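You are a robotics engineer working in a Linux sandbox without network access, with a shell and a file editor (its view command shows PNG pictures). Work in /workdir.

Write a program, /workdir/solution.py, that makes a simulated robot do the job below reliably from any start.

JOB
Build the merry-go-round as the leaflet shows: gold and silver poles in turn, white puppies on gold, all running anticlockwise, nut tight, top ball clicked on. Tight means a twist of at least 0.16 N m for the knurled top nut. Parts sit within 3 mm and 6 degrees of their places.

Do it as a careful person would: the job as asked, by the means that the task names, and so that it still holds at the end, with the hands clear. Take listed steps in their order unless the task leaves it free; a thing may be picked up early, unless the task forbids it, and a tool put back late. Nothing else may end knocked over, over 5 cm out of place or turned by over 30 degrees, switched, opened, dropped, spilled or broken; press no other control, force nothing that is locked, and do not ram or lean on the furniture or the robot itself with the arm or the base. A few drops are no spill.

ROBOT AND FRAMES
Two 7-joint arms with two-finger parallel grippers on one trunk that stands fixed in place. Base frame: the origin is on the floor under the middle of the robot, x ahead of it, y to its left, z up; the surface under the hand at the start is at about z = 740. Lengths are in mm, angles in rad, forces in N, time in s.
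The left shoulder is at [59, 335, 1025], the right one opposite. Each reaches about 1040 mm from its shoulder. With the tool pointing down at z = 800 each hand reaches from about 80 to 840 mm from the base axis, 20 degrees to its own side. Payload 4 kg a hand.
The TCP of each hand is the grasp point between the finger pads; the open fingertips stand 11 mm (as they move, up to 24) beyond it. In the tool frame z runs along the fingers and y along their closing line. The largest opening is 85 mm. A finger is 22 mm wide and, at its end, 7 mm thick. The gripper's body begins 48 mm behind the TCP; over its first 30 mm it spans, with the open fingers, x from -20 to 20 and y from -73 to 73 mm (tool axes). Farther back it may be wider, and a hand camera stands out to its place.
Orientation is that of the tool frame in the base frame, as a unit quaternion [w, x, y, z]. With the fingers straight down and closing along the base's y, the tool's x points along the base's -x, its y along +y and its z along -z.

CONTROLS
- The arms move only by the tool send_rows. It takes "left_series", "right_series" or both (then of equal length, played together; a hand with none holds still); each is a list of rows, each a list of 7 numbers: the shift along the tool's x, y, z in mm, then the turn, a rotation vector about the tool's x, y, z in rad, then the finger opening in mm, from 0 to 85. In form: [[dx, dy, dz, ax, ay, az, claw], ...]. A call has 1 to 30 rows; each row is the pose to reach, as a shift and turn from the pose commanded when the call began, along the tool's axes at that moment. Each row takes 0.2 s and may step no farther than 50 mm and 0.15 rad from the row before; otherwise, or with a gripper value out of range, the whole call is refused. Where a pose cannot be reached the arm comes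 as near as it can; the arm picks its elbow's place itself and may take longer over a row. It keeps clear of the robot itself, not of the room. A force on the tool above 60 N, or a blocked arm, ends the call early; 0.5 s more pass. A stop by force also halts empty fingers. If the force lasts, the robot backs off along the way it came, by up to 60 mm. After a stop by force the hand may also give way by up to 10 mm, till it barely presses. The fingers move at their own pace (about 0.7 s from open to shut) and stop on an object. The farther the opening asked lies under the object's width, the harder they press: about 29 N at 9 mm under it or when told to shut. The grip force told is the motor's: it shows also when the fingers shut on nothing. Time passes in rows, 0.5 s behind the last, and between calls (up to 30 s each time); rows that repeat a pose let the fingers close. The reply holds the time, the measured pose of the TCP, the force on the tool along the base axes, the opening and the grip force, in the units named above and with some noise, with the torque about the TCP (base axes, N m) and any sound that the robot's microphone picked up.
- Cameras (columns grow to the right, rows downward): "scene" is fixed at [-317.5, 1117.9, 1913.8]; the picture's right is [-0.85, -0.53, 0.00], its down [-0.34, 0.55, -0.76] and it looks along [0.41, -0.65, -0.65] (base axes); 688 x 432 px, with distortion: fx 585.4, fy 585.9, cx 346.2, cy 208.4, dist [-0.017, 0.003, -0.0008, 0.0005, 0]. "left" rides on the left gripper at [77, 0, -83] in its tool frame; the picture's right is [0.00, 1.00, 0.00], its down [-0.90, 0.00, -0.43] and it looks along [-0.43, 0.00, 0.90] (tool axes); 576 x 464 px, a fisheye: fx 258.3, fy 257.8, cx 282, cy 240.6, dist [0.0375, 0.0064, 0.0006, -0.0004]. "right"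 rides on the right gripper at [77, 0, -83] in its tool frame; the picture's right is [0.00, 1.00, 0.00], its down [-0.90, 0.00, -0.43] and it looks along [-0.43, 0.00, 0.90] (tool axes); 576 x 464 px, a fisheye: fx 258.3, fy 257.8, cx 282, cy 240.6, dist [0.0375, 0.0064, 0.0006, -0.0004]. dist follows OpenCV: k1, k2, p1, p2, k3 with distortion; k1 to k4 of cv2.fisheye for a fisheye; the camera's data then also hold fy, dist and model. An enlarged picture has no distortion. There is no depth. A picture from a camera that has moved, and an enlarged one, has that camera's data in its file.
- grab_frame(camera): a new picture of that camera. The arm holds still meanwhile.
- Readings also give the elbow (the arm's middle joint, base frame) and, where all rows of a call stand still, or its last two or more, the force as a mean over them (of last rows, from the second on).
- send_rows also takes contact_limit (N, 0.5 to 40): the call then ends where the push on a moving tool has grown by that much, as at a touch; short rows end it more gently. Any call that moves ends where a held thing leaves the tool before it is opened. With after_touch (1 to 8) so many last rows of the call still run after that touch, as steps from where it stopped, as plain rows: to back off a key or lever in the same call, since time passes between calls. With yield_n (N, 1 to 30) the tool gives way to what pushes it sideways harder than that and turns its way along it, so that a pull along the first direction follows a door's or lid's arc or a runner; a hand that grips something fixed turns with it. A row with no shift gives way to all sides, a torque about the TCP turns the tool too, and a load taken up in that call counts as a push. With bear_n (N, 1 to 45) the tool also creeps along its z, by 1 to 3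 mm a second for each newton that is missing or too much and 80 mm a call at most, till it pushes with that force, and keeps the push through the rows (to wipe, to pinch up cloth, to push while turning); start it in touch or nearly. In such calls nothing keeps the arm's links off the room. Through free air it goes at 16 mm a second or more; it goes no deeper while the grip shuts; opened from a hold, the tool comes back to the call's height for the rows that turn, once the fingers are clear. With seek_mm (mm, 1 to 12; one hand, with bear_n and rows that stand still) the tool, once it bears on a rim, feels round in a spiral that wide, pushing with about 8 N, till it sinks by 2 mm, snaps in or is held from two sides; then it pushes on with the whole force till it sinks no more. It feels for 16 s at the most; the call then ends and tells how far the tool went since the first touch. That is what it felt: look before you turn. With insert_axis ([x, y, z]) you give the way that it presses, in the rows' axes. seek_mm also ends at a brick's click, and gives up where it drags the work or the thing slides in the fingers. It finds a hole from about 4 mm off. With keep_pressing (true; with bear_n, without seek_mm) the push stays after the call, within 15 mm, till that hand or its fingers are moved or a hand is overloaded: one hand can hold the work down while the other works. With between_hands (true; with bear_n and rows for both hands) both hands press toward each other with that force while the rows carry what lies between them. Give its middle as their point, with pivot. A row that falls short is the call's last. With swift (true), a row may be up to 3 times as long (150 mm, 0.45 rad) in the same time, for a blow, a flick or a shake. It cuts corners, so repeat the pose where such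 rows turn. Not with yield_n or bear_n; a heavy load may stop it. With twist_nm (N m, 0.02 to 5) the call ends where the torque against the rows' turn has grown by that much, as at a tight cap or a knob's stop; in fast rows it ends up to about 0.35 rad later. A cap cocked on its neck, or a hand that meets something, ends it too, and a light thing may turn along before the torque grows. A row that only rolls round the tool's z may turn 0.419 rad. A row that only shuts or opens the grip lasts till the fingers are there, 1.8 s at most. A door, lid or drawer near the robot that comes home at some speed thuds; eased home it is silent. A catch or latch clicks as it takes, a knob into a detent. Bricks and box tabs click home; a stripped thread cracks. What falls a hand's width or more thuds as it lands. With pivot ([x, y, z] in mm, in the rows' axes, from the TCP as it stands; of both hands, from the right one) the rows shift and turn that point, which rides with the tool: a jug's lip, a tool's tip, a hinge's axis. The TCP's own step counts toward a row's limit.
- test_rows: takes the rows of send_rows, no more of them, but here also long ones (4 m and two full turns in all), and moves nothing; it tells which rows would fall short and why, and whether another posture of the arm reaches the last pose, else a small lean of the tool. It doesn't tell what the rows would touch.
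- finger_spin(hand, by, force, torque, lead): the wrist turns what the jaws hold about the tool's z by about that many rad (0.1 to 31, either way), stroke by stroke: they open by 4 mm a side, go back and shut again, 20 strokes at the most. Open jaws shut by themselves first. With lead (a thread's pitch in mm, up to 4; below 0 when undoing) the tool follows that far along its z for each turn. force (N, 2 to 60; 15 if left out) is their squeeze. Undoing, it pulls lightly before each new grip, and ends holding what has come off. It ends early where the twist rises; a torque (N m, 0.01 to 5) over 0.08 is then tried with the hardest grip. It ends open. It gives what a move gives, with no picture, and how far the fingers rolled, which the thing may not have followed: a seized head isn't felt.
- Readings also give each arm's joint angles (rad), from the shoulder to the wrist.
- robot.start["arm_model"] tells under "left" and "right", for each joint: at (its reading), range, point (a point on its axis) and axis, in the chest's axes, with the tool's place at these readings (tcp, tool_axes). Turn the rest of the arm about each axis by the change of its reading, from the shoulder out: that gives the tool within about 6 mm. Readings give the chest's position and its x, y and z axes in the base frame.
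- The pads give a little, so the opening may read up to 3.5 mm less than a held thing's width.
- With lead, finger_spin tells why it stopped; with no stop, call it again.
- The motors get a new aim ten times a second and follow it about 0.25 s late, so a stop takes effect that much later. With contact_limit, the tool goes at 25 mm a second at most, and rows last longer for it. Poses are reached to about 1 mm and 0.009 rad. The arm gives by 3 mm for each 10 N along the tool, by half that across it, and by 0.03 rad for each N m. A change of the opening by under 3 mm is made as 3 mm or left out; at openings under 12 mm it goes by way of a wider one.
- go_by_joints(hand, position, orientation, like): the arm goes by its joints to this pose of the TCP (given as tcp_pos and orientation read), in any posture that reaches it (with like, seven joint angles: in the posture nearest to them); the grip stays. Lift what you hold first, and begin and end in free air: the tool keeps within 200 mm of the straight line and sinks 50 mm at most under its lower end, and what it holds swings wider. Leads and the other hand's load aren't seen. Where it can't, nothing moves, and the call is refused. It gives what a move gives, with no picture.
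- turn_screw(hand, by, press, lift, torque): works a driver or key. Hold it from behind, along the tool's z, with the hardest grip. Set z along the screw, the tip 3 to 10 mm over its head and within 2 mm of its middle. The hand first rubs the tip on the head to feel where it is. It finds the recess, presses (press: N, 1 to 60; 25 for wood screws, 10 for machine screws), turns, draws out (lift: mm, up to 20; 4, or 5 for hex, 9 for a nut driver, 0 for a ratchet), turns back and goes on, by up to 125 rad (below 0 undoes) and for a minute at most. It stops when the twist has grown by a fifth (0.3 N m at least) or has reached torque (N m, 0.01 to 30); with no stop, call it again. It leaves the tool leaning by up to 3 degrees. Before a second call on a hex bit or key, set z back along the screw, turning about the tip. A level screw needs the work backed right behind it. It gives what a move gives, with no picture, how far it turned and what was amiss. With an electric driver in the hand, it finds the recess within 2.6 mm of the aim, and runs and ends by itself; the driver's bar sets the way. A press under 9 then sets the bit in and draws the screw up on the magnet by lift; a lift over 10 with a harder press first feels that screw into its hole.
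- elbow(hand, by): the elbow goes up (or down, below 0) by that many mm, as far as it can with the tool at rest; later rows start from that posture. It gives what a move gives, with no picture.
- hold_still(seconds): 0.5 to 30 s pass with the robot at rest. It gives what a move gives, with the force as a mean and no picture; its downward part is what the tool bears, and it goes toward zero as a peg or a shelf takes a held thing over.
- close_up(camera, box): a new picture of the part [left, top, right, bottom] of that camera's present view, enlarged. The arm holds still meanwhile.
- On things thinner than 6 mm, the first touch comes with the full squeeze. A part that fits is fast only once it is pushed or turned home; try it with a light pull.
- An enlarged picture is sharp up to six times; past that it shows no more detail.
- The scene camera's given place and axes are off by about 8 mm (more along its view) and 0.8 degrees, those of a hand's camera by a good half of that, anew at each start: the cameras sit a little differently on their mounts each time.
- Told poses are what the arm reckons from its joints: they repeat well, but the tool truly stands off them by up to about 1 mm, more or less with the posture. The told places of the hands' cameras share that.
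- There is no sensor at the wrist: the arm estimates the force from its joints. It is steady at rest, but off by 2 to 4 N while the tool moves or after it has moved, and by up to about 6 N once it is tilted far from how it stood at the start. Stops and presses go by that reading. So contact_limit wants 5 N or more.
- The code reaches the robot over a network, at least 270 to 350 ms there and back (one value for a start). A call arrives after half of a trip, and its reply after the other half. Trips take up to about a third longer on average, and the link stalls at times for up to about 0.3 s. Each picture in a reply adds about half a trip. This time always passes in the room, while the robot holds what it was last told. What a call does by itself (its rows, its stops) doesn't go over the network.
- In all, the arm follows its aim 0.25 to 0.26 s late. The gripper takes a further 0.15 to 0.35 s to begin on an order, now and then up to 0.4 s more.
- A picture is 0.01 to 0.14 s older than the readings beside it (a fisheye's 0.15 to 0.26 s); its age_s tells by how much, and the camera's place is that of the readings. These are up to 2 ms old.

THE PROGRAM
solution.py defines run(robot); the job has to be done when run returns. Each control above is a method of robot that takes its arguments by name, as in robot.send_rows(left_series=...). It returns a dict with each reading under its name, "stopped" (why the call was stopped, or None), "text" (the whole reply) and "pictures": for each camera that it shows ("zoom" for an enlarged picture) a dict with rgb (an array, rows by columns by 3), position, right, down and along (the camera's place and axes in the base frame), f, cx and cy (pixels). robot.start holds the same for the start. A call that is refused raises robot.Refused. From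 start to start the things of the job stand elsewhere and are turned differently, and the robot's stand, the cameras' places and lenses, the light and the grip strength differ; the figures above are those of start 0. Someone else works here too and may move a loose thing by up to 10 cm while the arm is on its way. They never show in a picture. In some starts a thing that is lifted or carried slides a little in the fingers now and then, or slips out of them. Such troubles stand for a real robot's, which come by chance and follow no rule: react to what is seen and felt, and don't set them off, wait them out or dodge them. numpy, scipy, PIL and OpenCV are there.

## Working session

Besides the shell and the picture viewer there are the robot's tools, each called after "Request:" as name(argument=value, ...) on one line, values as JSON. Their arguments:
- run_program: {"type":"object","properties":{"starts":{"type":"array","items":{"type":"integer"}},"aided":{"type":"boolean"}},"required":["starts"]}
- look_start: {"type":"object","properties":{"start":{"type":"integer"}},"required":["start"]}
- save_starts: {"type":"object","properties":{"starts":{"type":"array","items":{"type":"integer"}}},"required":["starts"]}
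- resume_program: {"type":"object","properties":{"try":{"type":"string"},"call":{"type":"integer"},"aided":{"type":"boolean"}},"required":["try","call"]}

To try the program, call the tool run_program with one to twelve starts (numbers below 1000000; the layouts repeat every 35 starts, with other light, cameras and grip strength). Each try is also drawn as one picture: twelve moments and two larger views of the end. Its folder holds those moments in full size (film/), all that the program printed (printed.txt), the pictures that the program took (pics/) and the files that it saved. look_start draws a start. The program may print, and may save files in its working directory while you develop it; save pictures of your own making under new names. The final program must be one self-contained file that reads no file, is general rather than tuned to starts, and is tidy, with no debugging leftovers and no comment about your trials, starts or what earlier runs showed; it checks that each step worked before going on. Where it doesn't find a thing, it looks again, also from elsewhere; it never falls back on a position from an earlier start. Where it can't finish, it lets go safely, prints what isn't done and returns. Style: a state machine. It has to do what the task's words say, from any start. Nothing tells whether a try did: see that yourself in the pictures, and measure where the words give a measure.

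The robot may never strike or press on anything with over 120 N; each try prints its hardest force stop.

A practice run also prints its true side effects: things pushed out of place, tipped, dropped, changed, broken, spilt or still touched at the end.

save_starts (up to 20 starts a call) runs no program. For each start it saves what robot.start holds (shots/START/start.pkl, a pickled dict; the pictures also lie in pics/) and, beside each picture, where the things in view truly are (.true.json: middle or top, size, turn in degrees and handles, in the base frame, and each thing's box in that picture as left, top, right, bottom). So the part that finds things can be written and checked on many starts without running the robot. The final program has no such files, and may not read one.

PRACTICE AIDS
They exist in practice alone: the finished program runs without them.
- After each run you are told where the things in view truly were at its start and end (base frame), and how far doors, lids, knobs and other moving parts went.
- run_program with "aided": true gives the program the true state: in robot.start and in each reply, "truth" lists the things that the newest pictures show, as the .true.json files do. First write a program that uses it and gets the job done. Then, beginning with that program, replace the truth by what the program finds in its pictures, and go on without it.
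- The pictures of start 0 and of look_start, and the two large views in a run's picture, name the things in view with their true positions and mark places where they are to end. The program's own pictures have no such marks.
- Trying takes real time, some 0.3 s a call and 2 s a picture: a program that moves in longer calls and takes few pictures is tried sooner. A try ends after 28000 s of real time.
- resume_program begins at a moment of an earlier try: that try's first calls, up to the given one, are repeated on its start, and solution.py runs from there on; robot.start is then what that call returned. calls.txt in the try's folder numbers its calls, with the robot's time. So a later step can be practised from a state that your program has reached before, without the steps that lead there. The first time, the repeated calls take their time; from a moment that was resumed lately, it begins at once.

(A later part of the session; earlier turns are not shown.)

Request:
run_program(starts=[2,4,9,12,16,6], aided=true)

```text
start 2: the program ran to its end; ended at 261 s after 130 calls; force stops 0; side effects: none; picture: runs/028_start2/film.png
truly, at the start (base frame, mm): round red base middle [545.0, -34.0, 847.0], turned -79.0 degrees; white bearing ring middle [369.0, -304.0, 762.0], turned -90.0 degrees; teal turntable middle [543.0, 210.0, 772.0], turned -90.0 degrees; gold pole middle [423.0, -195.0, 806.0], turned -90.0 degrees; white wooden puppy middle [417.0, 287.0, 777.0], turned -90.0 degrees; silver pole middle [423.0, -233.0, 806.0], turned -90.0 degrees; brown wooden puppy middle [417.0, 209.0, 777.0], turned -90.0 degrees; gold pole middle [423.0, -309.0, 806.0], turned -90.0 degrees; white wooden puppy middle [417.0, 131.0, 777.0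], turned -90.0 degrees; silver pole middle [423.0, -271.0, 806.0], turned -90.0 degrees; brown wooden puppy middle [365.0, 287.0, 777.0], turned -90.0 degrees; gold pole middle [423.0, -347.0, 806.0], turned -90.0 degrees; white wooden puppy middle [365.0, 209.0, 777.0], turned -90.0 degrees; silver pole middle [423.0, -385.0, 806.0], turned -90.0 degrees; brown wooden puppy middle [365.0, 131.0, 777.0], turned -90.0 degrees; striped drum middle [336.0, -118.0, 763.0], turned -175.0 degrees
truly, at the end (base frame, mm): round red base middle [545.0, -34.0, 847.0], turned -79.0 degrees; white bearing ring middle [369.0, -304.0, 762.0], turned -90.0 degrees; teal turntable middle [543.0, 210.0, 772.0], turned -90.0 degrees; gold pole middle [423.0, -195.0, 806.0], turned -90.0 degrees; white wooden puppy middle [417.0, 287.0, 777.0], turned -90.0 degrees; silver pole middle [423.0, -233.0, 806.0], turned -90.0 degrees; brown wooden puppy middle [417.0, 209.0, 777.0], turned -90.0 degrees; gold pole middle [423.0, -309.0, 806.0], turned -90.0 degrees; white wooden puppy middle [417.0, 131.0, 777.0], turned -90.0 degrees; silver pole middle [423.0, -271.0, 806.0], turned -90.0 degrees; brown wooden puppy middle [365.0, 287.0, 777.0], turned -90.0 degrees; gold pole middle [423.0, -347.0, 806.0], turned -90.0 degrees; white wooden puppy middle [365.0, 209.0, 777.0], turned -90.0 degrees; silver pole middle [423.0, -385.0, 806.0], turned -90.0 degrees; brown wooden puppy middle [365.0, 131.0, 777.0], turned -90.0 degrees; striped drum middle [336.0, -118.0, 763.0], turned -175.0 degrees
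press 77 (True, np.float64(-1.2), np.float64(9.7)) (np.float64(-1.2), np.float64(11.2)) (np.float64(-1.7), np.float64(13.7)) (np.float64(-2.3), np.float64(13.8)) (np.float64(-3.5), np.float64(13.7)) (np.float64(-4.0), np.float64(14.6)) (np.float64(-5.6), np.float64(14.2)) (np.float64(-6.9), np.float64(14.2)) (np.float64(-8.1), np.float64(14.4)) (np.float64(-9.6), np.float64(14.5)) (np.float64(-10.2), np.float64(14.2)) (np.float64(-12.0), np.float64(14.3)) (np.float64(-13.0), np.float64(14.2)) (np.float64(-14.2), np.float64(14.4)) (np.float64(-14.6), np.float64(16.2))
left 0 t 260.4 real 288

start 4: the program ran to its end; ended at 363 s after 177 calls; force stops 0; side effects: none; picture: runs/028_start4/film.png
truly, at the start (base frame, mm): round red base middle [562.0, 10.0, 847.0], turned -91.0 degrees; white bearing ring middle [419.0, -254.0, 762.0], turned -90.0 degrees; teal turntable middle [593.0, 260.0, 772.0], turned -90.0 degrees; gold pole middle [473.0, -145.0, 806.0], turned -90.0 degrees; white wooden puppy middle [467.0, 337.0, 777.0], turned -90.0 degrees; silver pole middle [473.0, -183.0, 806.0], turned -90.0 degrees; brown wooden puppy middle [467.0, 259.0, 777.0], turned -90.0 degrees; gold pole middle [473.0, -259.0, 806.0], turned -90.0 degrees; white wooden puppy middle [467.0, 181.0, 777.0], turned -90.0 degrees; silver pole middle [473.0, -221.0, 806.0], turned -90.0 degrees; brown wooden puppy middle [415.0, 337.0, 777.0], turned -90.0 degrees; gold pole middle [473.0, -297.0, 806.0], turned -90.0 degrees; white wooden puppy middle [415.0, 259.0, 777.0], turned -90.0 degrees; silver pole middle [473.0, -335.0, 806.0], turned -90.0 degrees; brown wooden puppy middle [415.0, 181.0, 777.0], turned -90.0 degrees; striped drum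 middle [422.0, -65.0, 763.0], turned -2.0 degrees
truly, at the end (base frame, mm): round red base middle [562.0, 10.0, 847.0], turned -91.0 degrees; white bearing ring middle [419.0, -254.0, 762.0], turned -90.0 degrees; teal turntable middle [593.0, 260.0, 772.0], turned -90.0 degrees; gold pole middle [473.0, -145.0, 806.0], turned -90.0 degrees; white wooden puppy middle [467.0, 337.0, 777.0], turned -90.0 degrees; silver pole middle [473.0, -183.0, 806.0], turned -90.0 degrees; brown wooden puppy middle [467.0, 259.0, 777.0], turned -90.0 degrees; gold pole middle [473.0, -259.0, 806.0], turned -90.0 degrees; white wooden puppy middle [467.0, 181.0, 777.0], turned -90.0 degrees; silver pole middle [473.0, -221.0, 806.0], turned -90.0 degrees; brown wooden puppy middle [415.0, 337.0, 777.0], turned -90.0 degrees; gold pole middle [473.0, -297.0, 806.0], turned -90.0 degrees; white wooden puppy middle [415.0, 259.0, 777.0], turned -90.0 degrees; silver pole middle [473.0, -335.0, 806.0], turned -90.0 degrees; brown wooden puppy middle [415.0, 181.0, 777.0], turned -90.0 degrees; striped drum middle [422.0, -65.0, 763.0], turned -2.0 degrees
insert: the right arm has no free way
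aim: the right arm has no free way
aim: the right arm has no free way
aim: the right arm has no free way
aim: the right arm has no free way
aim: the right arm has no free way
aim: the right arm has no free way
aim: the right arm has no free way
aim: the right arm has no free way
Not done: top ball (choose)
left 1 t 362.4 real 365

start 9: the program ran to its end; ended at 829 s after 373 calls; force stops 0; side effects: none; picture: runs/028_start9/film.png
truly, at the start (base frame, mm): round red base middle [426.0, -62.0, 847.0], turned -89.0 degrees; white bearing ring middle [269.0, -304.0, 762.0], turned -90.0 degrees; teal turntable middle [455.0, 225.0, 772.0], turned -82.0 degrees; gold pole middle [323.0, -195.0, 806.0], turned -90.0 degrees; white wooden puppy middle [320.0, 285.0, 777.0], turned -82.0 degrees; silver pole middle [323.0, -233.0, 806.0], turned -90.0 degrees; brown wooden puppy middle [330.0, 208.0, 777.0], turned -82.0 degrees; gold pole middle [323.0, -309.0, 806.0], turned -90.0 degrees; white wooden puppy middle [341.0, 130.0, 777.0], turned -82.0 degrees; silver pole middle [323.0, -271.0, 806.0], turned -90.0 degrees; brown wooden puppy middle [268.0, 278.0, 777.0], turned -82.0 degrees; gold pole middle [323.0, -347.0, 806.0], turned -90.0 degrees; white wooden puppy middle [279.0, 201.0, 777.0], turned -82.0 degrees; silver pole middle [323.0, -385.0, 806.0], turned -90.0 degrees; brown wooden puppy middle [289.0, 123.0, 777.0], turned -82.0 degrees; striped drum middle [263.0, -122.0, 763.0], turned -176.0 degrees
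truly, at the end (base frame, mm): round red base middle [426.0, -62.0, 847.0], turned -89.0 degrees; white bearing ring middle [269.0, -304.0, 762.0], turned -90.0 degrees; teal turntable middle [455.0, 225.0, 772.0], turned -82.0 degrees; gold pole middle [323.0, -195.0, 806.0], turned -90.0 degrees; white wooden puppy middle [320.0, 285.0, 777.0], turned -82.0 degrees; silver pole middle [323.0, -233.0, 806.0], turned -90.0 degrees; brown wooden puppy middle [330.0, 208.0, 777.0], turned -82.0 degrees; gold pole middle [323.0, -309.0, 806.0], turned -90.0 degrees; white wooden puppy middle [341.0, 130.0, 777.0], turned -82.0 degrees; silver pole middle [323.0, -271.0, 806.0], turned -90.0 degrees; brown wooden puppy middle [268.0, 278.0, 777.0], turned -82.0 degrees; gold pole middle [323.0, -347.0, 806.0], turned -90.0 degrees; white wooden puppy middle [279.0, 201.0, 777.0], turned -82.0 degrees; silver pole middle [323.0, -385.0, 806.0], turned -90.0 degrees; brown wooden puppy middle [289.0, 123.0, 777.0], turned -82.0 degrees; striped drum middle [263.0, -122.0, 763.0], turned -176.0 degrees
choose: the top ball cannot be gripped
choose: the top ball cannot be gripped
choose: the top ball cannot be gripped
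choose: the top ball cannot be gripped
choose: the top ball cannot be gripped
choose: the top ball cannot be gripped
choose: the top ball cannot be gripped
choose: the top ball cannot be gripped
Not done: top ball (choose)
left 1 t 828.9 real 735

start 12: the program ran to its end; ended at 406 s after 200 calls; force stops 0; side effects: none; picture: runs/028_start12/film.png
truly, at the start (base frame, mm): round red base middle [458.0, 55.0, 847.0], turned -17.0 degrees; white bearing ring middle [269.0, -204.0, 762.0], turned -90.0 degrees; teal turntable middle [456.0, 316.0, 772.0], turned -86.0 degrees; gold pole middle [323.0, -95.0, 806.0], turned -90.0 degrees; white wooden puppy middle [325.0, 385.0, 777.0], turned -86.0 degrees; silver pole middle [323.0, -133.0, 806.0], turned -90.0 degrees; brown wooden puppy middle [330.0, 307.0, 777.0], turned -86.0 degrees; gold pole middle [323.0, -209.0, 806.0], turned -90.0 degrees; white wooden puppy middle [335.0, 230.0, 777.0], turned -86.0 degrees; silver pole middle [323.0, -171.0, 806.0], turned -90.0 degrees; brown wooden puppy middle [274.0, 382.0, 777.0], turned -86.0 degrees; gold pole middle [323.0, -247.0, 806.0], turned -90.0 degrees; white wooden puppy middle [278.0, 304.0, 777.0], turned -86.0 degrees; silver pole middle [323.0, -285.0, 806.0], turned -90.0 degrees; brown wooden puppy middle [283.0, 226.0, 777.0], turned -86.0 degrees; striped drum middle [269.0, -102.0, 780.0], turned -90.0 degrees
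truly, at the end (base frame, mm): round red base middle [458.0, 55.0, 847.0], turned -17.0 degrees; white bearing ring middle [269.0, -204.0, 762.0], turned -90.0 degrees; teal turntable middle [456.0, 316.0, 772.0], turned -86.0 degrees; gold pole middle [323.0, -95.0, 806.0], turned -90.0 degrees; white wooden puppy middle [325.0, 385.0, 777.0], turned -86.0 degrees; silver pole middle [323.0, -133.0, 806.0], turned -90.0 degrees; brown wooden puppy middle [330.0, 307.0, 777.0], turned -86.0 degrees; gold pole middle [323.0, -209.0, 806.0], turned -90.0 degrees; white wooden puppy middle [335.0, 230.0, 777.0], turned -86.0 degrees; silver pole middle [323.0, -171.0, 806.0], turned -90.0 degrees; brown wooden puppy middle [274.0, 382.0, 777.0], turned -86.0 degrees; gold pole middle [323.0, -247.0, 806.0], turned -90.0 degrees; white wooden puppy middle [278.0, 304.0, 777.0], turned -86.0 degrees; silver pole middle [323.0, -285.0, 806.0], turned -90.0 degrees; brown wooden puppy middle [283.0, 226.0, 777.0], turned -86.0 degrees; striped drum middle [269.0, -102.0, 780.0], turned -90.0 degrees
aim: the base is not where it was
press 77 (True, np.float64(-1.4), np.float64(8.6)) (np.float64(-1.4), np.float64(10.2)) (np.float64(-1.5), np.float64(11.6)) (np.float64(-1.6), np.float64(14.9)) (np.float64(-1.7), np.float64(16.5)) (np.float64(-2.2), np.float64(17.2)) (np.float64(-3.4), np.float64(17.4)) (np.float64(-3.4), np.float64(19.4)) (np.float64(-3.6), np.float64(20.7)) (np.float64(-4.7), np.float64(21.2)) (np.float64(-7.5), np.float64(18.2)) (np.float64(-8.4), np.float64(18.5)) (np.float64(-9.9), np.float64(18.7)) (np.float64(-10.5), np.float64(18.5)) (np.float64(-12.4), np.float64(18.6))
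left 0 t 406.0 real 406

start 16: the program ran to its end; ended at 757 s after 445 calls; force stops 0; side effects: none; picture: runs/028_start16/film.png
truly, at the start (base frame, mm): round red base middle [396.0, 9.0, 847.0], turned 177.0 degrees; white bearing ring middle [269.0, -254.0, 762.0], turned -90.0 degrees; teal turntable middle [446.0, 241.0, 772.0], turned -90.0 degrees; gold pole middle [323.0, -145.0, 806.0], turned -90.0 degrees; white wooden puppy middle [320.0, 320.0, 777.0], turned -90.0 degrees; silver pole middle [323.0, -183.0, 806.0], turned -90.0 degrees; brown wooden puppy middle [320.0, 242.0, 777.0], turned -90.0 degrees; gold pole middle [323.0, -259.0, 806.0], turned -90.0 degrees; white wooden puppy middle [319.0, 164.0, 777.0], turned -90.0 degrees; silver pole middle [323.0, -221.0, 806.0], turned -90.0 degrees; brown wooden puppy middle [268.0, 320.0, 777.0], turned -90.0 degrees; gold pole middle [323.0, -297.0, 806.0], turned -90.0 degrees; white wooden puppy middle [268.0, 242.0, 777.0], turned -90.0 degrees; silver pole middle [323.0, -335.0, 806.0], turned -90.0 degrees; brown wooden puppy middle [267.0, 164.0, 777.0], turned -90.0 degrees; striped drum middle [216.0, -106.0, 770.0], turned -157.0 degrees
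truly, at the end (base frame, mm): round red base middle [396.0, 9.0, 847.0], turned 177.0 degrees; white bearing ring middle [269.0, -254.0, 762.0], turned -90.0 degrees; teal turntable middle [446.0, 241.0, 772.0], turned -90.0 degrees; gold pole middle [323.0, -145.0, 806.0], turned -90.0 degrees; white wooden puppy middle [320.0, 320.0, 777.0], turned -90.0 degrees; silver pole middle [323.0, -183.0, 806.0], turned -90.0 degrees; brown wooden puppy middle [320.0, 242.0, 777.0], turned -90.0 degrees; gold pole middle [323.0, -259.0, 806.0], turned -90.0 degrees; white wooden puppy middle [319.0, 164.0, 777.0], turned -90.0 degrees; silver pole middle [323.0, -221.0, 806.0], turned -90.0 degrees; brown wooden puppy middle [268.0, 320.0, 777.0], turned -90.0 degrees; gold pole middle [323.0, -297.0, 806.0], turned -90.0 degrees; white wooden puppy middle [268.0, 242.0, 777.0], turned -90.0 degrees; silver pole middle [323.0, -335.0, 806.0], turned -90.0 degrees; brown wooden puppy middle [267.0, 164.0, 777.0], turned -90.0 degrees; striped drum middle [216.0, -106.0, 770.0], turned -157.0 degrees
Not done: top ball (choose)
left 1 t 756.5 real 757

start 6: the program ran to its end; ended at 274 s after 131 calls; force stops 0; side effects: none; picture: runs/028_start6/film.png
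truly, at the start (base frame, mm): round red base middle [454.0, 72.0, 847.0], turned -11.0 degrees; white bearing ring middle [319.0, -204.0, 762.0], turned -90.0 degrees; teal turntable middle [493.0, 310.0, 772.0], turned -90.0 degrees; gold pole middle [373.0, -95.0, 806.0], turned -90.0 degrees; white wooden puppy middle [367.0, 387.0, 777.0], turned -90.0 degrees; silver pole middle [373.0, -133.0, 806.0], turned -90.0 degrees; brown wooden puppy middle [367.0, 309.0, 777.0], turned -90.0 degrees; gold pole middle [373.0, -209.0, 806.0], turned -90.0 degrees; white wooden puppy middle [367.0, 231.0, 777.0], turned -90.0 degrees; silver pole middle [373.0, -171.0, 806.0], turned -90.0 degrees; brown wooden puppy middle [315.0, 387.0, 777.0], turned -90.0 degrees; gold pole middle [373.0, -247.0, 806.0], turned -90.0 degrees; white wooden puppy middle [315.0, 309.0, 777.0], turned -90.0 degrees; silver pole middle [373.0, -285.0, 806.0], turned -90.0 degrees; brown wooden puppy middle [315.0, 231.0, 777.0], turned -90.0 degrees; striped drum middle [319.0, -102.0, 780.0], turned -90.0 degrees
truly, at the end (base frame, mm): round red base middle [454.0, 72.0, 847.0], turned -11.0 degrees; white bearing ring middle [319.0, -204.0, 762.0], turned -90.0 degrees; teal turntable middle [493.0, 310.0, 772.0], turned -90.0 degrees; gold pole middle [373.0, -95.0, 806.0], turned -90.0 degrees; white wooden puppy middle [367.0, 387.0, 777.0], turned -90.0 degrees; silver pole middle [373.0, -133.0, 806.0], turned -90.0 degrees; brown wooden puppy middle [367.0, 309.0, 777.0], turned -90.0 degrees; gold pole middle [373.0, -209.0, 806.0], turned -90.0 degrees; white wooden puppy middle [367.0, 231.0, 777.0], turned -90.0 degrees; silver pole middle [373.0, -171.0, 806.0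], turned -90.0 degrees; brown wooden puppy middle [315.0, 387.0, 777.0], turned -90.0 degrees; gold pole middle [373.0, -247.0, 806.0], turned -90.0 degrees; white wooden puppy middle [315.0, 309.0, 777.0], turned -90.0 degrees; silver pole middle [373.0, -285.0, 806.0], turned -90.0 degrees; brown wooden puppy middle [315.0, 231.0, 777.0], turned -90.0 degrees; striped drum middle [319.0, -102.0, 780.0], turned -90.0 degrees
press 39 (True, np.float64(-1.5), np.float64(12.7)) (np.float64(-1.5), np.float64(14.4)) (np.float64(-1.5), np.float64(15.9)) (np.float64(-1.6), np.float64(17.7)) (np.float64(-1.6), np.float64(20.9)) (np.float64(-1.8), np.float64(22.1)) (np.float64(-5.3), np.float64(17.7)) (np.float64(-5.3), np.float64(18.3)) (np.float64(-5.3), np.float64(19.9)) (np.float64(-7.6), np.float64(18.9)) (np.float64(-8.7), np.float64(18.9)) (np.float64(-9.4), np.float64(18.9)) (np.float64(-11.1), np.float64(18.8)) (np.float64(-11.4), np.float64(18.9)) (np.float64(-13.1), np.float64(18.9))
left 0 t 274.2 real 323
```

```bash
cd /workdir; for s in 4 9 16; do python3 dev/sl.py runs/028_start$s | grep -v "^ *$" | cut -c1-330 | tail -n +5 | head -22; done; cd dev; python3 t27.py $(ls ../runs/028_start4/stuck_* | head -1) | cut -c1-230 | head -8
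```

```text
    [('leaflet', [802, 83, 874]), ('pole tray', [535, -239, 759]), ('puppy tray', [535, 261, 759]), ('base', [562, 11, 850]), ('turntable', [593, 259, 772]), ('canopy', [591, -221, 782]), ('bearing ring', [419, -253, 762]), ('drum', [422, -65, 763]), ('spacer', [419, -207, 774]), ('top ball', [543, -416, 753]), ('nut', [478, -39
[74 144s] top ball: l1:.84/1.1 m2:.98 (R t25 y-22) f3:.98
    travel stuck the right arm has no free way stuck_97.pkl
    !! insert: the right arm has no free way
    <recover@97>
    travel stuck the right arm has no free way stuck_97.pkl
    !! aim: the right arm has no free way
    <recover@97> <search@97>
    moved: []
    travel stuck the right arm has no free way stuck_117.pkl
    !! aim: the right arm has no free way
    <recover@117>
    travel stuck the right arm has no free way stuck_117.pkl
    !! aim: the right arm has no free way
    <recover@117> <search@117>
    moved: []
    travel stuck the right arm has no free way stuck_137.pkl
    !! aim: the right arm has no free way
    <recover@137>
    travel stuck the right arm has no free way stuck_137.pkl
    !! aim: the right arm has no free way
    <recover@137> <search@137>
    [('leaflet', [660, -43, 876]), ('pole tray', [385, -290, 759]), ('puppy tray', [398, 217, 759]), ('base', [427, -62, 850]), ('turntable', [456, 225, 771]), ('canopy', [441, -272, 782]), ('bearing ring', [270, -304, 763]), ('drum', [265, -122, 763]), ('spacer', [269, -257, 775]), ('top ball', [283, -398, 771]), ('nut', [468, 
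[74 166s] top ball: m1:.96
[82 204s] top ball: m2:.95
[88 211s] top ball:
    !! choose: the top ball cannot be gripped
    <recover@88> <search@88>
    moved: []
[119 272s] top ball: m3:.96
[125 290s] top ball:
    !! choose: the top ball cannot be gripped
    <recover@125> <search@125>
    moved: []
[157 350s] top ball: m4:.92
[164 380s] top ball:
    !! choose: the top ball cannot be gripped
    <recover@164> <search@164>
    moved: []
[186 424s] top ball: m5:.93
[192 449s] top ball:
    !! choose: the top ball cannot be gripped
    <recover@192> <search@192>
    moved: []
    [('leaflet', [663, 111, 876]), ('pole tray', [386, -240, 759]), ('puppy tray', [388, 242, 760]), ('base', [397, 9, 850]), ('turntable', [445, 242, 772]), ('canopy', [442, -222, 782]), ('bearing ring', [270, -254, 763]), ('drum', [213, -104, 763]), ('spacer', [269, -207, 775]), ('top ball', [264, -380, 752]), ('nut', [319, -3
[74 167s] top ball: m1:.97/1.2
[83 215s] top ball: m2:.97 (R t31 y-80) f3:1 h4:.97
[106 259s] top ball: m5:.94/11.8 (R t23 y-79) f6:.98 h7:.94
[127 291s] top ball: m8:.93/1.1 (R t31 y-90) f9:1 h10:.96
[148 321s] top ball: m11:.95/4.4 (R t20 y-87) f12:1 h13:.95
[169 352s] top ball: m14:.93/6.6 (R t31 y-97) f15:.99 h16:.96
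[190 382s] top ball: m17:.98/6.6 (R t19 y-83) f18:1 h19:.98
[211 413s] top ball: m20:.97/4.5 (R t21 y-86) f21:1 h22:.99
[232 443s] top ball: m23:.97/1.2 (R t20 y-90) f24:1 h25:.98
[253 474s] top ball: m26:.95/3.8 (R t19 y-93) f27:1 h28:.96
[274 504s] top ball: m29:.96/10.6 (R t21 y-80) f30:1 h31:.97
[295 536s] top ball: m32:.96 (R t31 y-91) f33:1 h34:.95
[316 566s] top ball: m35:.91/2.6 (R t20 y-88) f36:1 h37:.98
[337 596s] top ball: m38:.94/5.8 (R t20 y-86) f39:.98 h40:.98
[358 627s] top ball: m41:.95/3.1 (R t31 y-93) f42:1 h43:.94/2.2
[379 657s] top ball: m44:.93/6.1 (R t29 y-96) f45:1 h46:.95
[400 688s] top ball: m47:.93/2.2 (R t19 y-92) f48:1 h49:.95/2.6
[421 719s] top ball: m50:.94/1.6 (R t18 y-89) f51:1 h52:.98
[442 749s] top ball: <give_up@442>
    !! Not done: top ball (choose)
../runs/028_start4/stuck_117.pkl right load top ball at [ 531.9 -411.6 1048.9] z [ 0.4  -0.15 -0.91] q [ 1.    0.35  1.46  1.83  2.68 -0.86  0.21] room 30 other [ 301.   460.3 1084.9]
  goal [597.88 -80.94 901.26] [ 0.44  0.87 -0.24] [ 0.18  0.94  0.3   2.   -2.    1.45  2.83] 2.473128297258034 30
   [ 531.9 -411.6 1048.9] 30 [597.88 -80.94 901.26] 30 None [ 0.18  0.94  0.3   2.   -2.    1.45  2.83] 
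   [ 531.9 -411.6 1048.9] 30 [597.88 -80.94 930.  ] 30 None [ 0.19  0.87  0.32  2.01 -1.98  1.43  2.78] 
   [ 531.9 -411.6 1048.9] 30 [597.88 -80.94 960.  ] 30 None [ 0.21  0.8   0.35  2.01 -1.95  1.41  2.71] 
   [ 531.9 -411.6 1048.9] 30 [597.88 -80.94 990.  ] 30 None [ 0.22  0.73  0.37  2.01 -1.92  1.39  2.63] 
   [ 531.9 -411.6 1048.9] 30 [ 597.88  -80.94 1020.  ] 30 None [ 0.25  0.66  0.4   1.99 -1.89  1.37  2.55] 
   [ 531.9 -411.6 1050. ] 30 [ 597.88  -80.94 1050.  ] 30 None [ 0.27  0.59  0.43  1.97 -1.86  1.35  2.47] 
```

```bash
cd /workdir; ls; ls dev dev/src dev/src_v4; wc -l dev/src/*.py; cat dev/src/00_header.py dev/src/10_geometry.py dev/src/15_arm.py
```

```text
dev
pics
runs
shots
solution.py
start0
dev:
__pycache__
build.py
cal1.py
cal2.py
col1.py
core0.py
corr7.pkl
dims.py
dims2.py
dims3.py
dv.py
ed.py
exp_ball.py
grip1.py
harness.py
lib0.py
m1.png
m2.png
mont.py
ortho0.py
prog.py
showlog.py
sl.py
src
src_v2
src_v3
src_v4
summ.py
t1.py
t10.py
t11.py
t12.py
t13.py
t14.py
t15.py
t16.py
t17.py
t18.py
t19.py
t2.py
t20.py
t21.py
t22.py
t23.py
t24.py
t25.py
t26.py
t27.py
t3.py
t4.py
t5.py
t6.py
t7.py
t8.py
t9.py
t_arm.py
t_c.py
t_show.py

dev/src:
00_header.py
10_geometry.py
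15_arm.py
20_parts.py
30_vision.py
50_hand.py
55_find.py
60_plan.py
70_job.py

dev/src_v4:
00_header.py
10_geometry.py
15_arm.py
20_parts.py
30_vision.py
50_hand.py
55_find.py
60_plan.py
70_job.py
    14 dev/src/00_header.py
   290 dev/src/10_geometry.py
   121 dev/src/15_arm.py
   190 dev/src/20_parts.py
   272 dev/src/30_vision.py
   268 dev/src/50_hand.py
   173 dev/src/55_find.py
   142 dev/src/60_plan.py
   632 dev/src/70_job.py
  2102 total
"""Builds the puppy merry-go-round as its leaflet shows.

Every part has a geometric model. The hand cameras find the parts by colour and then measure them by
fitting the models' edges to close pictures. Grips, views and paths are chosen by testing a model of
the gripper against those of the things. The class Job at the end is the state machine.
"""
import contextlib
import functools
import itertools
from collections import Counter, namedtuple

import cv2
import numpy as np
from scipy.spatial.transform import Rotation
# ---------------------------------------------------------------- geometry

X, Y, Z = np.eye(3)
RED, TEAL, GOLD, WHITE, BROWN, WOOD, GREEN, PLAIN, STRIPED = range(9)


def unit(v):
    v = np.asarray(v, float)
    return v / np.maximum(np.linalg.norm(v, axis=-1, keepdims=True), 1e-9)


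def turn(axis, angle):
    return Rotation.from_rotvec(np.asarray(axis, float) * angle).as_matrix()


def rotvec(R):
    return Rotation.from_matrix(R).as_rotvec()


def orthonormal(R):
    return Rotation.from_matrix(R).as_matrix()


def pose(p=(0, 0, 0), R=np.eye(3)):
    T = np.eye(4)
    T[:3, :3], T[:3, 3] = R, p
    return T


def inverse(T):
    return pose(-T[:3, :3].T @ T[:3, 3], T[:3, :3].T)


def carry(T, points):
    return np.asarray(points, float) @ T[:3, :3].T + T[:3, 3]


def shifted(T, by):
    return pose(T[:3, 3] + by, T[:3, :3])


def angle_between(a, b):
    return float(np.arccos(np.clip(unit(a) @ unit(b), -1, 1)))


def least_turn(a, b):
    """The shortest rotation that takes direction a to direction b."""
    axis = np.cross(a, b)
    if np.linalg.norm(axis) < 1e-9:
        axis = np.cross(a, X if abs(a[0]) < 0.9 else Y)
    return turn(unit(axis), angle_between(a, b))


def heading(v):
    return float(np.arctan2(v[1], v[0]))


def wrap(angle, period=2 * np.pi):
    return (angle + period / 2) % period - period / 2


def flat(angle):
    return np.array([np.cos(angle), np.sin(angle), 0.0])


def thin_out(count, most):
    return np.unique(np.linspace(0, count - 1, min(count, most)).astype(int))


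def steps(low, high, size):
    count = max(1, round((high - low) / size))
    return low + (np.arange(count) + 0.5) * (high - low) / count


def samples(*columns):
    return np.stack(np.broadcast_arrays(*columns), 1)


class Outline:
    """A closed polygon with its signed distance field."""
    CELL, MARGIN = 0.25, 24.0

    def __init__(self, corners):
        self.corners = np.array(corners, float)
        ahead = np.roll(self.corners, -1, axis=0)
        if (self.corners[:, 0] * ahead[:, 1] - self.corners[:, 1] * ahead[:, 0]).sum() < 0:
            self.corners = self.corners[::-1]
        self.sides = np.roll(self.corners, -1, axis=0) - self.corners
        self.normals = unit(self.sides[:, ::-1] * [1, -1])
        self.low, self.high = self.corners.min(0) - self.MARGIN, self.corners.max(0) + self.MARGIN
        width, height = np.ceil((self.high - self.low) / self.CELL).astype(int) + 1
        mask = np.zeros((height, width), np.uint8)
        cv2.fillPoly(mask, [np.round((self.corners - self.low) / self.CELL * 16).astype(np.int32)], 1, shift=4)
        outside = cv2.distanceTransform(1 - mask, cv2.DIST_L2, 5)
        inside = cv2.distanceTransform(mask, cv2.DIST_L2, 5)
        self.field = (outside - inside + mask) * self.CELL

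    def about_axis(self):
        """For the profile of a solid body: one that has no side along the axis."""
        return Outline([(r or -30, z) for r, z in self.corners]) if self.corners[:, 0].min() == 0 else self

    def distance(self, u, v):
        cu, cv = np.clip(u, self.low[0], self.high[0]), np.clip(v, self.low[1], self.high[1])
        near = self.field[((cv - self.low[1]) / self.CELL + 0.5).astype(int),
                          ((cu - self.low[0]) / self.CELL + 0.5).astype(int)]
        return near + np.hypot(u - cu, v - cv)

    def walk(self, spacing):
        """Points along the sides, each with the number of its side."""
        counts = np.maximum(1, np.round(np.linalg.norm(self.sides, axis=1) / spacing)).astype(int)
        side = np.repeat(np.arange(len(counts)), counts)
        share = np.concatenate([(np.arange(n) + 0.5) / n for n in counts])
        return self.corners[side] + self.sides[side] * share[:, None], side


class Shape:
    """A rigid body: distance fields, edge samples and coloured surface samples.

    An edge sample is a point, its tangent and the normals of its two faces; a surface sample is a
    point and its normal.
    """

    def __init__(self, fields, edges, skin, colours):
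        self.fields, self.edges, self.skin, self.colours = fields, edges, skin, colours
        points = skin[:, 0]
        self.middle, self.half = (points.max(0) + points.min(0)) / 2, (points.max(0) - points.min(0)) / 2
        self.radius = np.linalg.norm(points - self.middle, axis=1).max() + 2

    def __add__(self, other):
        return Shape(self.fields + other.fields, np.concatenate([self.edges, other.edges]),
                     np.concatenate([self.skin, other.skin]), np.concatenate([self.colours, other.colours]))

    def at(self, T):
        def move(samples):
            moved = samples @ T[:3, :3].T
            moved[:, 0] += T[:3, 3]
            return moved
        back = inverse(T)
        return Shape([(field, frame @ back) for field, frame in self.fields],
                     move(self.edges), move(self.skin), self.colours)

    def painted(self, colour, where):
        """The same body with another colour on the surface points that `where` picks."""
        return Shape(self.fields, self.edges, self.skin, np.where(where(*self.skin[:, 0].T), colour, self.colours))

    def only(self, where):
        """The same body, to be looked for only by the edges and surface points that `where` picks."""
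        return Shape(self.fields, self.edges[where(*self.edges[:, 0].T)], *[a[where(*self.skin[:, 0].T)] for a in (self.skin, self.colours)])

    def plain(self):
        """The same body, as an obstacle that is not looked for."""
        return Shape(self.fields, self.edges[:0], self.skin, np.full(len(self.skin), PLAIN))

    def distance(self, points):
        return np.min([field(carry(frame, points)) for field, frame in self.fields], axis=0)

    def hides(self, points, eye):
        """Which of the points lie behind this body, seen from the eye."""
        way = unit(eye - points)
        along = ((self.middle - points) * way).sum(1)
        miss = np.linalg.norm(points + along[:, None] * way - self.middle, axis=1)
        hidden = np.zeros(len(points), bool)
        travelled = np.maximum(0.8, along - self.radius)
        end = np.minimum(along + self.radius, np.linalg.norm(eye - points, axis=1) - 30)
        live = np.flatnonzero((miss < self.radius) & (travelled < end))
        for step in range(30):
            if not len(live):
                break
            gap = self.distance(points[live] + way[live] * travelled[live, None])
            hidden[live] = gap < -0.3
            travelled[live] += np.maximum(gap, 0.8 + 0.1 * step)
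            live = live[~hidden[live] & (travelled[live] < end[live])]
        return hidden

    def contour(self, eye, most, wanted):
        """Wanted edge points seen from the eye, the direction across each, and which ones are silhouette."""
        point, tangent, first, second = self.edges.transpose(1, 0, 2)
        sight = eye - point
        a, b = (first * sight).sum(1) > 0, (second * sight).sum(1) > 0
        crease = (first * second).sum(1) < np.cos(0.5)
        pick = np.flatnonzero((a != b) | (crease & a))
        pick = pick[wanted(point[pick])]
        pick = pick[thin_out(len(pick), 2 * most)]
        pick = pick[~self.hides(point[pick] + 0.3 * unit(first[pick] + second[pick]), eye)]
        pick = pick[thin_out(len(pick), most)]
        across = unit(np.cross(tangent[pick], sight[pick]))
        across *= np.where((across * (first[pick] + second[pick])).sum(1) < 0, -1, 1)[:, None]
        return point[pick], across, (a != b)[pick]

    def face(self, eye, most, wanted):
        """Wanted surface points well seen from the eye, their colours, and which share of all they stand for."""
        point, normal = self.skin.transpose(1, 0, 2)
        facing = np.flatnonzero((normal * unit(eye - point)).sum(1) > 0.35)
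        pick = np.random.default_rng(0).permutation(facing[wanted(point[facing])])
        share, pick = len(pick) / max(len(facing), 1), pick[:2 * most]
        pick = pick[~self.hides(point[pick] + 0.3 * normal[pick], eye)][:most]
        return point[pick], self.colours[pick], share


def lathe(profile, colour=PLAIN, spacing=2.0):
    """A body turned about z from a closed profile of (radius, height) corners."""
    outline = Outline(profile)
    section = outline.about_axis()

    def ring(vector, angles):
        return np.c_[vector[0] * np.cos(angles), vector[0] * np.sin(angles), np.full(len(angles), vector[1])]

    def spread(radius):
        return np.linspace(0, 2 * np.pi, int(max(12, 2 * np.pi * radius / spacing)), endpoint=False)

    edges, skin = [], []
    for k, corner in enumerate(outline.corners):
        if corner[0] > 0:
            angles = spread(1.5 * corner[0])
            edges.append(np.stack([ring(corner, angles), ring((1, 0), angles + np.pi / 2),
                                   ring(outline.normals[k - 1], angles), ring(outline.normals[k], angles)], 1))
    angles = np.linspace(0, 2 * np.pi, 72, endpoint=False)
    for point, k in zip(*outline.walk(spacing / 1.5)):
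        if point[0] > 0 and outline.normals[k, 0] > 0.1:
            edges.append(np.stack([ring(point, angles), ring(unit(outline.sides[k]), angles),
                                   ring(outline.normals[k], angles - np.pi / 72),
                                   ring(outline.normals[k], angles + np.pi / 72)], 1))
    for point, k in zip(*outline.walk(spacing)):
        if point[0] > 0:
            skin.append(np.stack([ring(point, spread(point[0])), ring(outline.normals[k], spread(point[0]))], 1))
    skin = np.concatenate(skin)
    return Shape([(lambda p: section.distance(np.hypot(p[:, 0], p[:, 1]), p[:, 2]), np.eye(4))],
                 np.concatenate(edges), skin, np.full(len(skin), colour))


def square(profile, colour=PLAIN, spacing=1.5):
    """A body of square section about z from a closed profile of (half width, height) corners."""
    outline = Outline(profile)
    section = outline.about_axis()
    edges, skin = [], []
    for k, (half, z) in enumerate(outline.corners):
        if half > 0:
            (r0, z0), (r1, z1) = outline.normals[k - 1], outline.normals[k]
            edges.append(samples(samples(half, steps(-half, half, spacing / 1.5), z), Y, [r0, 0, z0], [r1, 0, z1]))
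    for (half, z), k in zip(*outline.walk(spacing)):
        if half > 0:
            (dr, dz), (nr, nz) = outline.sides[k], outline.normals[k]
            edges.append(np.array([[[half, half, z], unit([dr, dr, dz]), [nr, 0, nz], [0, nr, nz]]]))
            skin.append(samples(samples(half, steps(-half, half, spacing), z), [nr, 0, nz]))
    edges, skin = (np.concatenate([np.concatenate(side) @ turn(Z, k * np.pi / 2) for k in range(4)]) for side in (edges, skin))
    return Shape([(lambda p: section.distance(np.abs(p[:, :2]).max(1), p[:, 2]), np.eye(4))],
                 edges, skin, np.full(len(skin), colour))


def prism(corners, half_width, colour=PLAIN, spacing=2.0):
    """A body drawn out along y from an outline of (x, z) corners."""
    outline = Outline(corners)

    def lift(points, y):
        points = np.atleast_2d(points)
        return np.stack(np.broadcast_arrays(points[:, 0], y, points[:, 1]), 1)

    def field(p):
        across, along = outline.distance(p[:, 0], p[:, 2]), np.abs(p[:, 1]) - half_width
        return np.hypot(np.maximum(across, 0), np.maximum(along, 0)) + np.minimum(np.maximum(across, along), 0)

    (x0, z0), (x1, z1) = outline.corners.min(0), outline.corners.max(0)
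    grid = np.stack(np.meshgrid(steps(x0, x1, spacing), steps(z0, z1, spacing)), -1).reshape(-1, 2)
    grid = grid[outline.distance(*grid.T) < 0]
    rim, side = outline.walk(spacing / 1.5)
    edges, skin = [], []
    for sign in (-1, 1):
        edges.append(samples(lift(rim, sign * half_width), lift(unit(outline.sides[side]), 0),
                             lift(outline.normals[side], 0), sign * Y))
        skin.append(samples(lift(grid, sign * half_width), sign * Y))
    for y in steps(-half_width, half_width, spacing / 1.5):
        edges.append(samples(lift(outline.corners, y), Y, lift(np.roll(outline.normals, 1, 0), 0),
                             lift(outline.normals, 0)))
    rim, side = outline.walk(spacing)
    for y in steps(-half_width, half_width, spacing):
        skin.append(samples(lift(rim, y), lift(outline.normals[side], 0)))
    skin = np.concatenate(skin)
    return Shape([(field, np.eye(4))], np.concatenate(edges), skin, np.full(len(skin), colour))


def block(half_x, half_y, bottom, top, colour=PLAIN, spacing=2.0):
    return prism([(-half_x, bottom), (half_x, bottom), (half_x, top), (-half_x, top)], half_y, colour, spacing)


def tube(bore, radius, bottom, top, colour=PLAIN, spacing=2.0):
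    return lathe([(bore, bottom), (radius, bottom), (radius, top), (bore, top)], colour, spacing)


def joined(shapes):
    return functools.reduce(Shape.__add__, shapes)
# ---------------------------------------------------------------- arms

LENS = pose([76.8, 0, -82.7], turn(Y, -np.radians(25.5)) @ turn(Z, np.pi / 2))


def tool_axes(yaw, tilt=0.0):
    """Fingers down and the camera toward the robot, then tilted (the camera rises) and turned."""
    return turn(Z, yaw) @ np.diag([-1.0, 1, -1]) @ turn(Y, tilt)


def fingertip(opening):
    """How far the fingertips stand beyond the TCP."""
    return np.sqrt(57.5 ** 2 - (opening / 2 - 5.7) ** 2) - 33


def bar(start, end, half_x, half_thickness, spacing):
    """A link with blunt ends between two (y, z) points of the tool frame."""
    start, end = np.array([0, *start]), np.array([0, *end])
    length, t = np.linalg.norm(end - start), half_thickness
    corners = [(-t, -0.4 * t), (-0.4 * t, -t), (0.4 * t, -t), (t, -0.4 * t)]
    corners += [(-x, length - z) for x, z in corners]
    along = unit(end - start)
    return prism(corners, half_x, spacing=spacing).at(pose(start, np.column_stack([np.cross(X, along), X, along])))


@functools.cache
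def gripper_body():
    palm = prism([(-20, -48), (20, -48), (41, -80), (41, -100), (-41, -100), (-41, -80)], 20, spacing=5)
    wrist = lathe([(0, -76), (20, -76), (32, -93), (39, -95), (39, -142), (46, -150), (46, -356), (0, -356)], spacing=9)
    return (palm.at(pose(R=turn(Z, np.pi / 2))) + wrist + block(12, 21, -123, -82, spacing=4).at(pose([-37, 0, 0]))
            + block(18, 17, -30, -4, spacing=5).at(LENS) + prism([(37, -128), (37, -113), (70, -98), (70, -113)], 12, spacing=6)
            + block(24, 47, -176, -128, spacing=8).at(pose([59, 0, 0])))


@functools.cache
def gripper(opening):
    """The whole hand in the tool frame, at an opening in whole mm."""
    pad, tip = opening / 2, fingertip(opening)
    knuckle = (55 + 7 * opening / 85, -63 - 24 * opening / 85)
    finger = (block(11, 3.75, tip - 37.5, tip, spacing=2.5).at(pose([0, pad + 3.75, 0]))
              + block(9, 3, tip - 40, tip - 5, spacing=3).at(pose([0, pad + 10, 0]))
              + bar((13.2, -77), (pad + 7.5, tip - 45), 19.5, 6.5, 4)
              + bar((pad + 25.5, tip - 51), knuckle, 13.5, 6.5, 4)
              + bar((pad + 9, tip - 44), (pad + 25.5, tip - 51), 13.5, 6, 5)
              + bar((30, -83), knuckle, 13.5, 6.5, 6))
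    return gripper_body() + finger + finger.at(pose(R=turn(Z, np.pi)))


class Arm:
    """The kinematics of one arm, from the robot's own model of it."""
    SWIVELS = np.radians(np.arange(-84, 85, 7.0))

    def __init__(self, model, chest):
        self.rest, (self.low, self.high) = np.array(model['at']), np.array(model['range']).T
        self.points, self.axes = carry(chest, model['point']), unit(model['axis']) @ chest[:3, :3].T
        self.tool = chest @ pose(model['tcp'], orthonormal(np.transpose(model['tool_axes'])))
        self.shoulder, elbow, wrist = self.points[1::2]
        self.side = np.sign(self.shoulder[1])
        self.columns = np.array([self.shoulder, self.shoulder * [1, -1, 1], chest[:3, 3]])[:, :2]
        self.upper, self.lower, self.hand = np.linalg.norm(np.diff([self.shoulder, elbow, wrist, self.tool[:3, 3]], axis=0), axis=1)
        rough = self.chain(unit(elbow - self.shoulder)[None], unit(wrist - elbow)[None], self.tool)
        self.signs = np.sign((rough[0, 1:-1] * self.axes).sum(1))
        rough[0, 1:-1] = self.axes * self.signs[:, None]
        self.rest_twists = self.twists(rough)[0]

    @staticmethod
    def chain(upper, lower, tool):
        first = unit(np.cross(Z, upper))
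        first *= np.where(first[:, 1:2] < 0, -1, 1)
        return np.stack(np.broadcast_arrays(Y, Z, first, upper, unit(np.cross(upper, lower)), lower,
                                            unit(np.cross(lower, tool[:3, 2])), tool[:3, 2], tool[:3, 1]), 1)

    @staticmethod
    def twists(chain):
        before, axis, after = chain[:, :-2], chain[:, 1:-1], chain[:, 2:]
        return np.arctan2((np.cross(before, after) * axis).sum(-1), (before * after).sum(-1))

    def forward(self, angles):
        """The tool's pose and the places of shoulder, elbow and wrist."""
        T, joints = np.eye(4), []
        for point, axis, angle in zip(self.points, self.axes, angles - self.rest):
            joints.append(carry(T, point))
            R = turn(axis, angle)
            T = T @ pose(point - R @ point, R)
        return T @ self.tool, np.array(joints[1::2])

    def postures(self, T):
        """For each swivel of the elbow, joint angles near those that give the pose, and their strain."""
        wrist = T[:3, 3] - self.hand * T[:3, 2]
        span, way = np.linalg.norm(wrist - self.shoulder), unit(wrist - self.shoulder)
        along = (span ** 2 + self.upper ** 2 - self.lower ** 2) / (2 * span)
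        if not self.upper - self.lower < span < self.upper + self.lower - 12 or np.linalg.norm(self.columns - wrist[:2], axis=1).min() < 165:
            return np.zeros((len(self.SWIVELS), 7)), np.full(len(self.SWIVELS), np.inf)
        up = unit(Z - way * way[2])
        out = np.outer(np.cos(self.SWIVELS), up) + np.outer(np.sin(self.SWIVELS), np.cross(way, up))
        elbow = self.shoulder + along * way + np.sqrt(self.upper ** 2 - along ** 2) * out
        twists = self.twists(self.chain(unit(elbow - self.shoulder), unit(wrist - elbow), T))
        angles = wrap(self.rest + self.signs * (twists - self.rest_twists))
        room = np.minimum(angles - self.low, self.high - angles)
        inward = self.side * (self.shoulder[1] - elbow[:, 1])
        strain = (3 * np.exp(-room / 0.18).sum(1) + 0.6 * self.SWIVELS ** 2 + 0.1 * angles[:, 0] ** 2
                  + (np.maximum(inward, 0) / 200) ** 2)
        free = (elbow[:, 2] > 1080) & (np.linalg.norm(elbow[:, :2] - self.columns[2], axis=1) > 130)
        return angles, np.where((room.min(1) > 0.09) & free, strain, np.inf)

    def posture(self, poses, now=None):
        """The easiest joint angles for the first pose from which the others follow, and the strain."""
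        angles, strains = zip(*map(self.postures, poses))
        strain = np.max(strains, axis=0)
        for before, after in zip(angles, angles[1:]):
            strain[np.abs(after - before)[:, 3:].max(1) > 1.6] = np.inf
        if now is not None:
            strain = strain + 0.25 * np.abs(angles[0] - now).max(1)
        return angles[0][strain.argmin()], strain.min()

    def nearest(self, T, now):
        """The joint angles for the pose that lie nearest to the present ones, if any lie near."""
        angles, _ = self.postures(T)
        usable = ((angles > self.low) & (angles < self.high)).all(1)
        gap = np.where(usable, np.abs(angles - now).max(1), np.inf)
        return angles[gap.argmin()] if gap.min() < 1.4 else None
```

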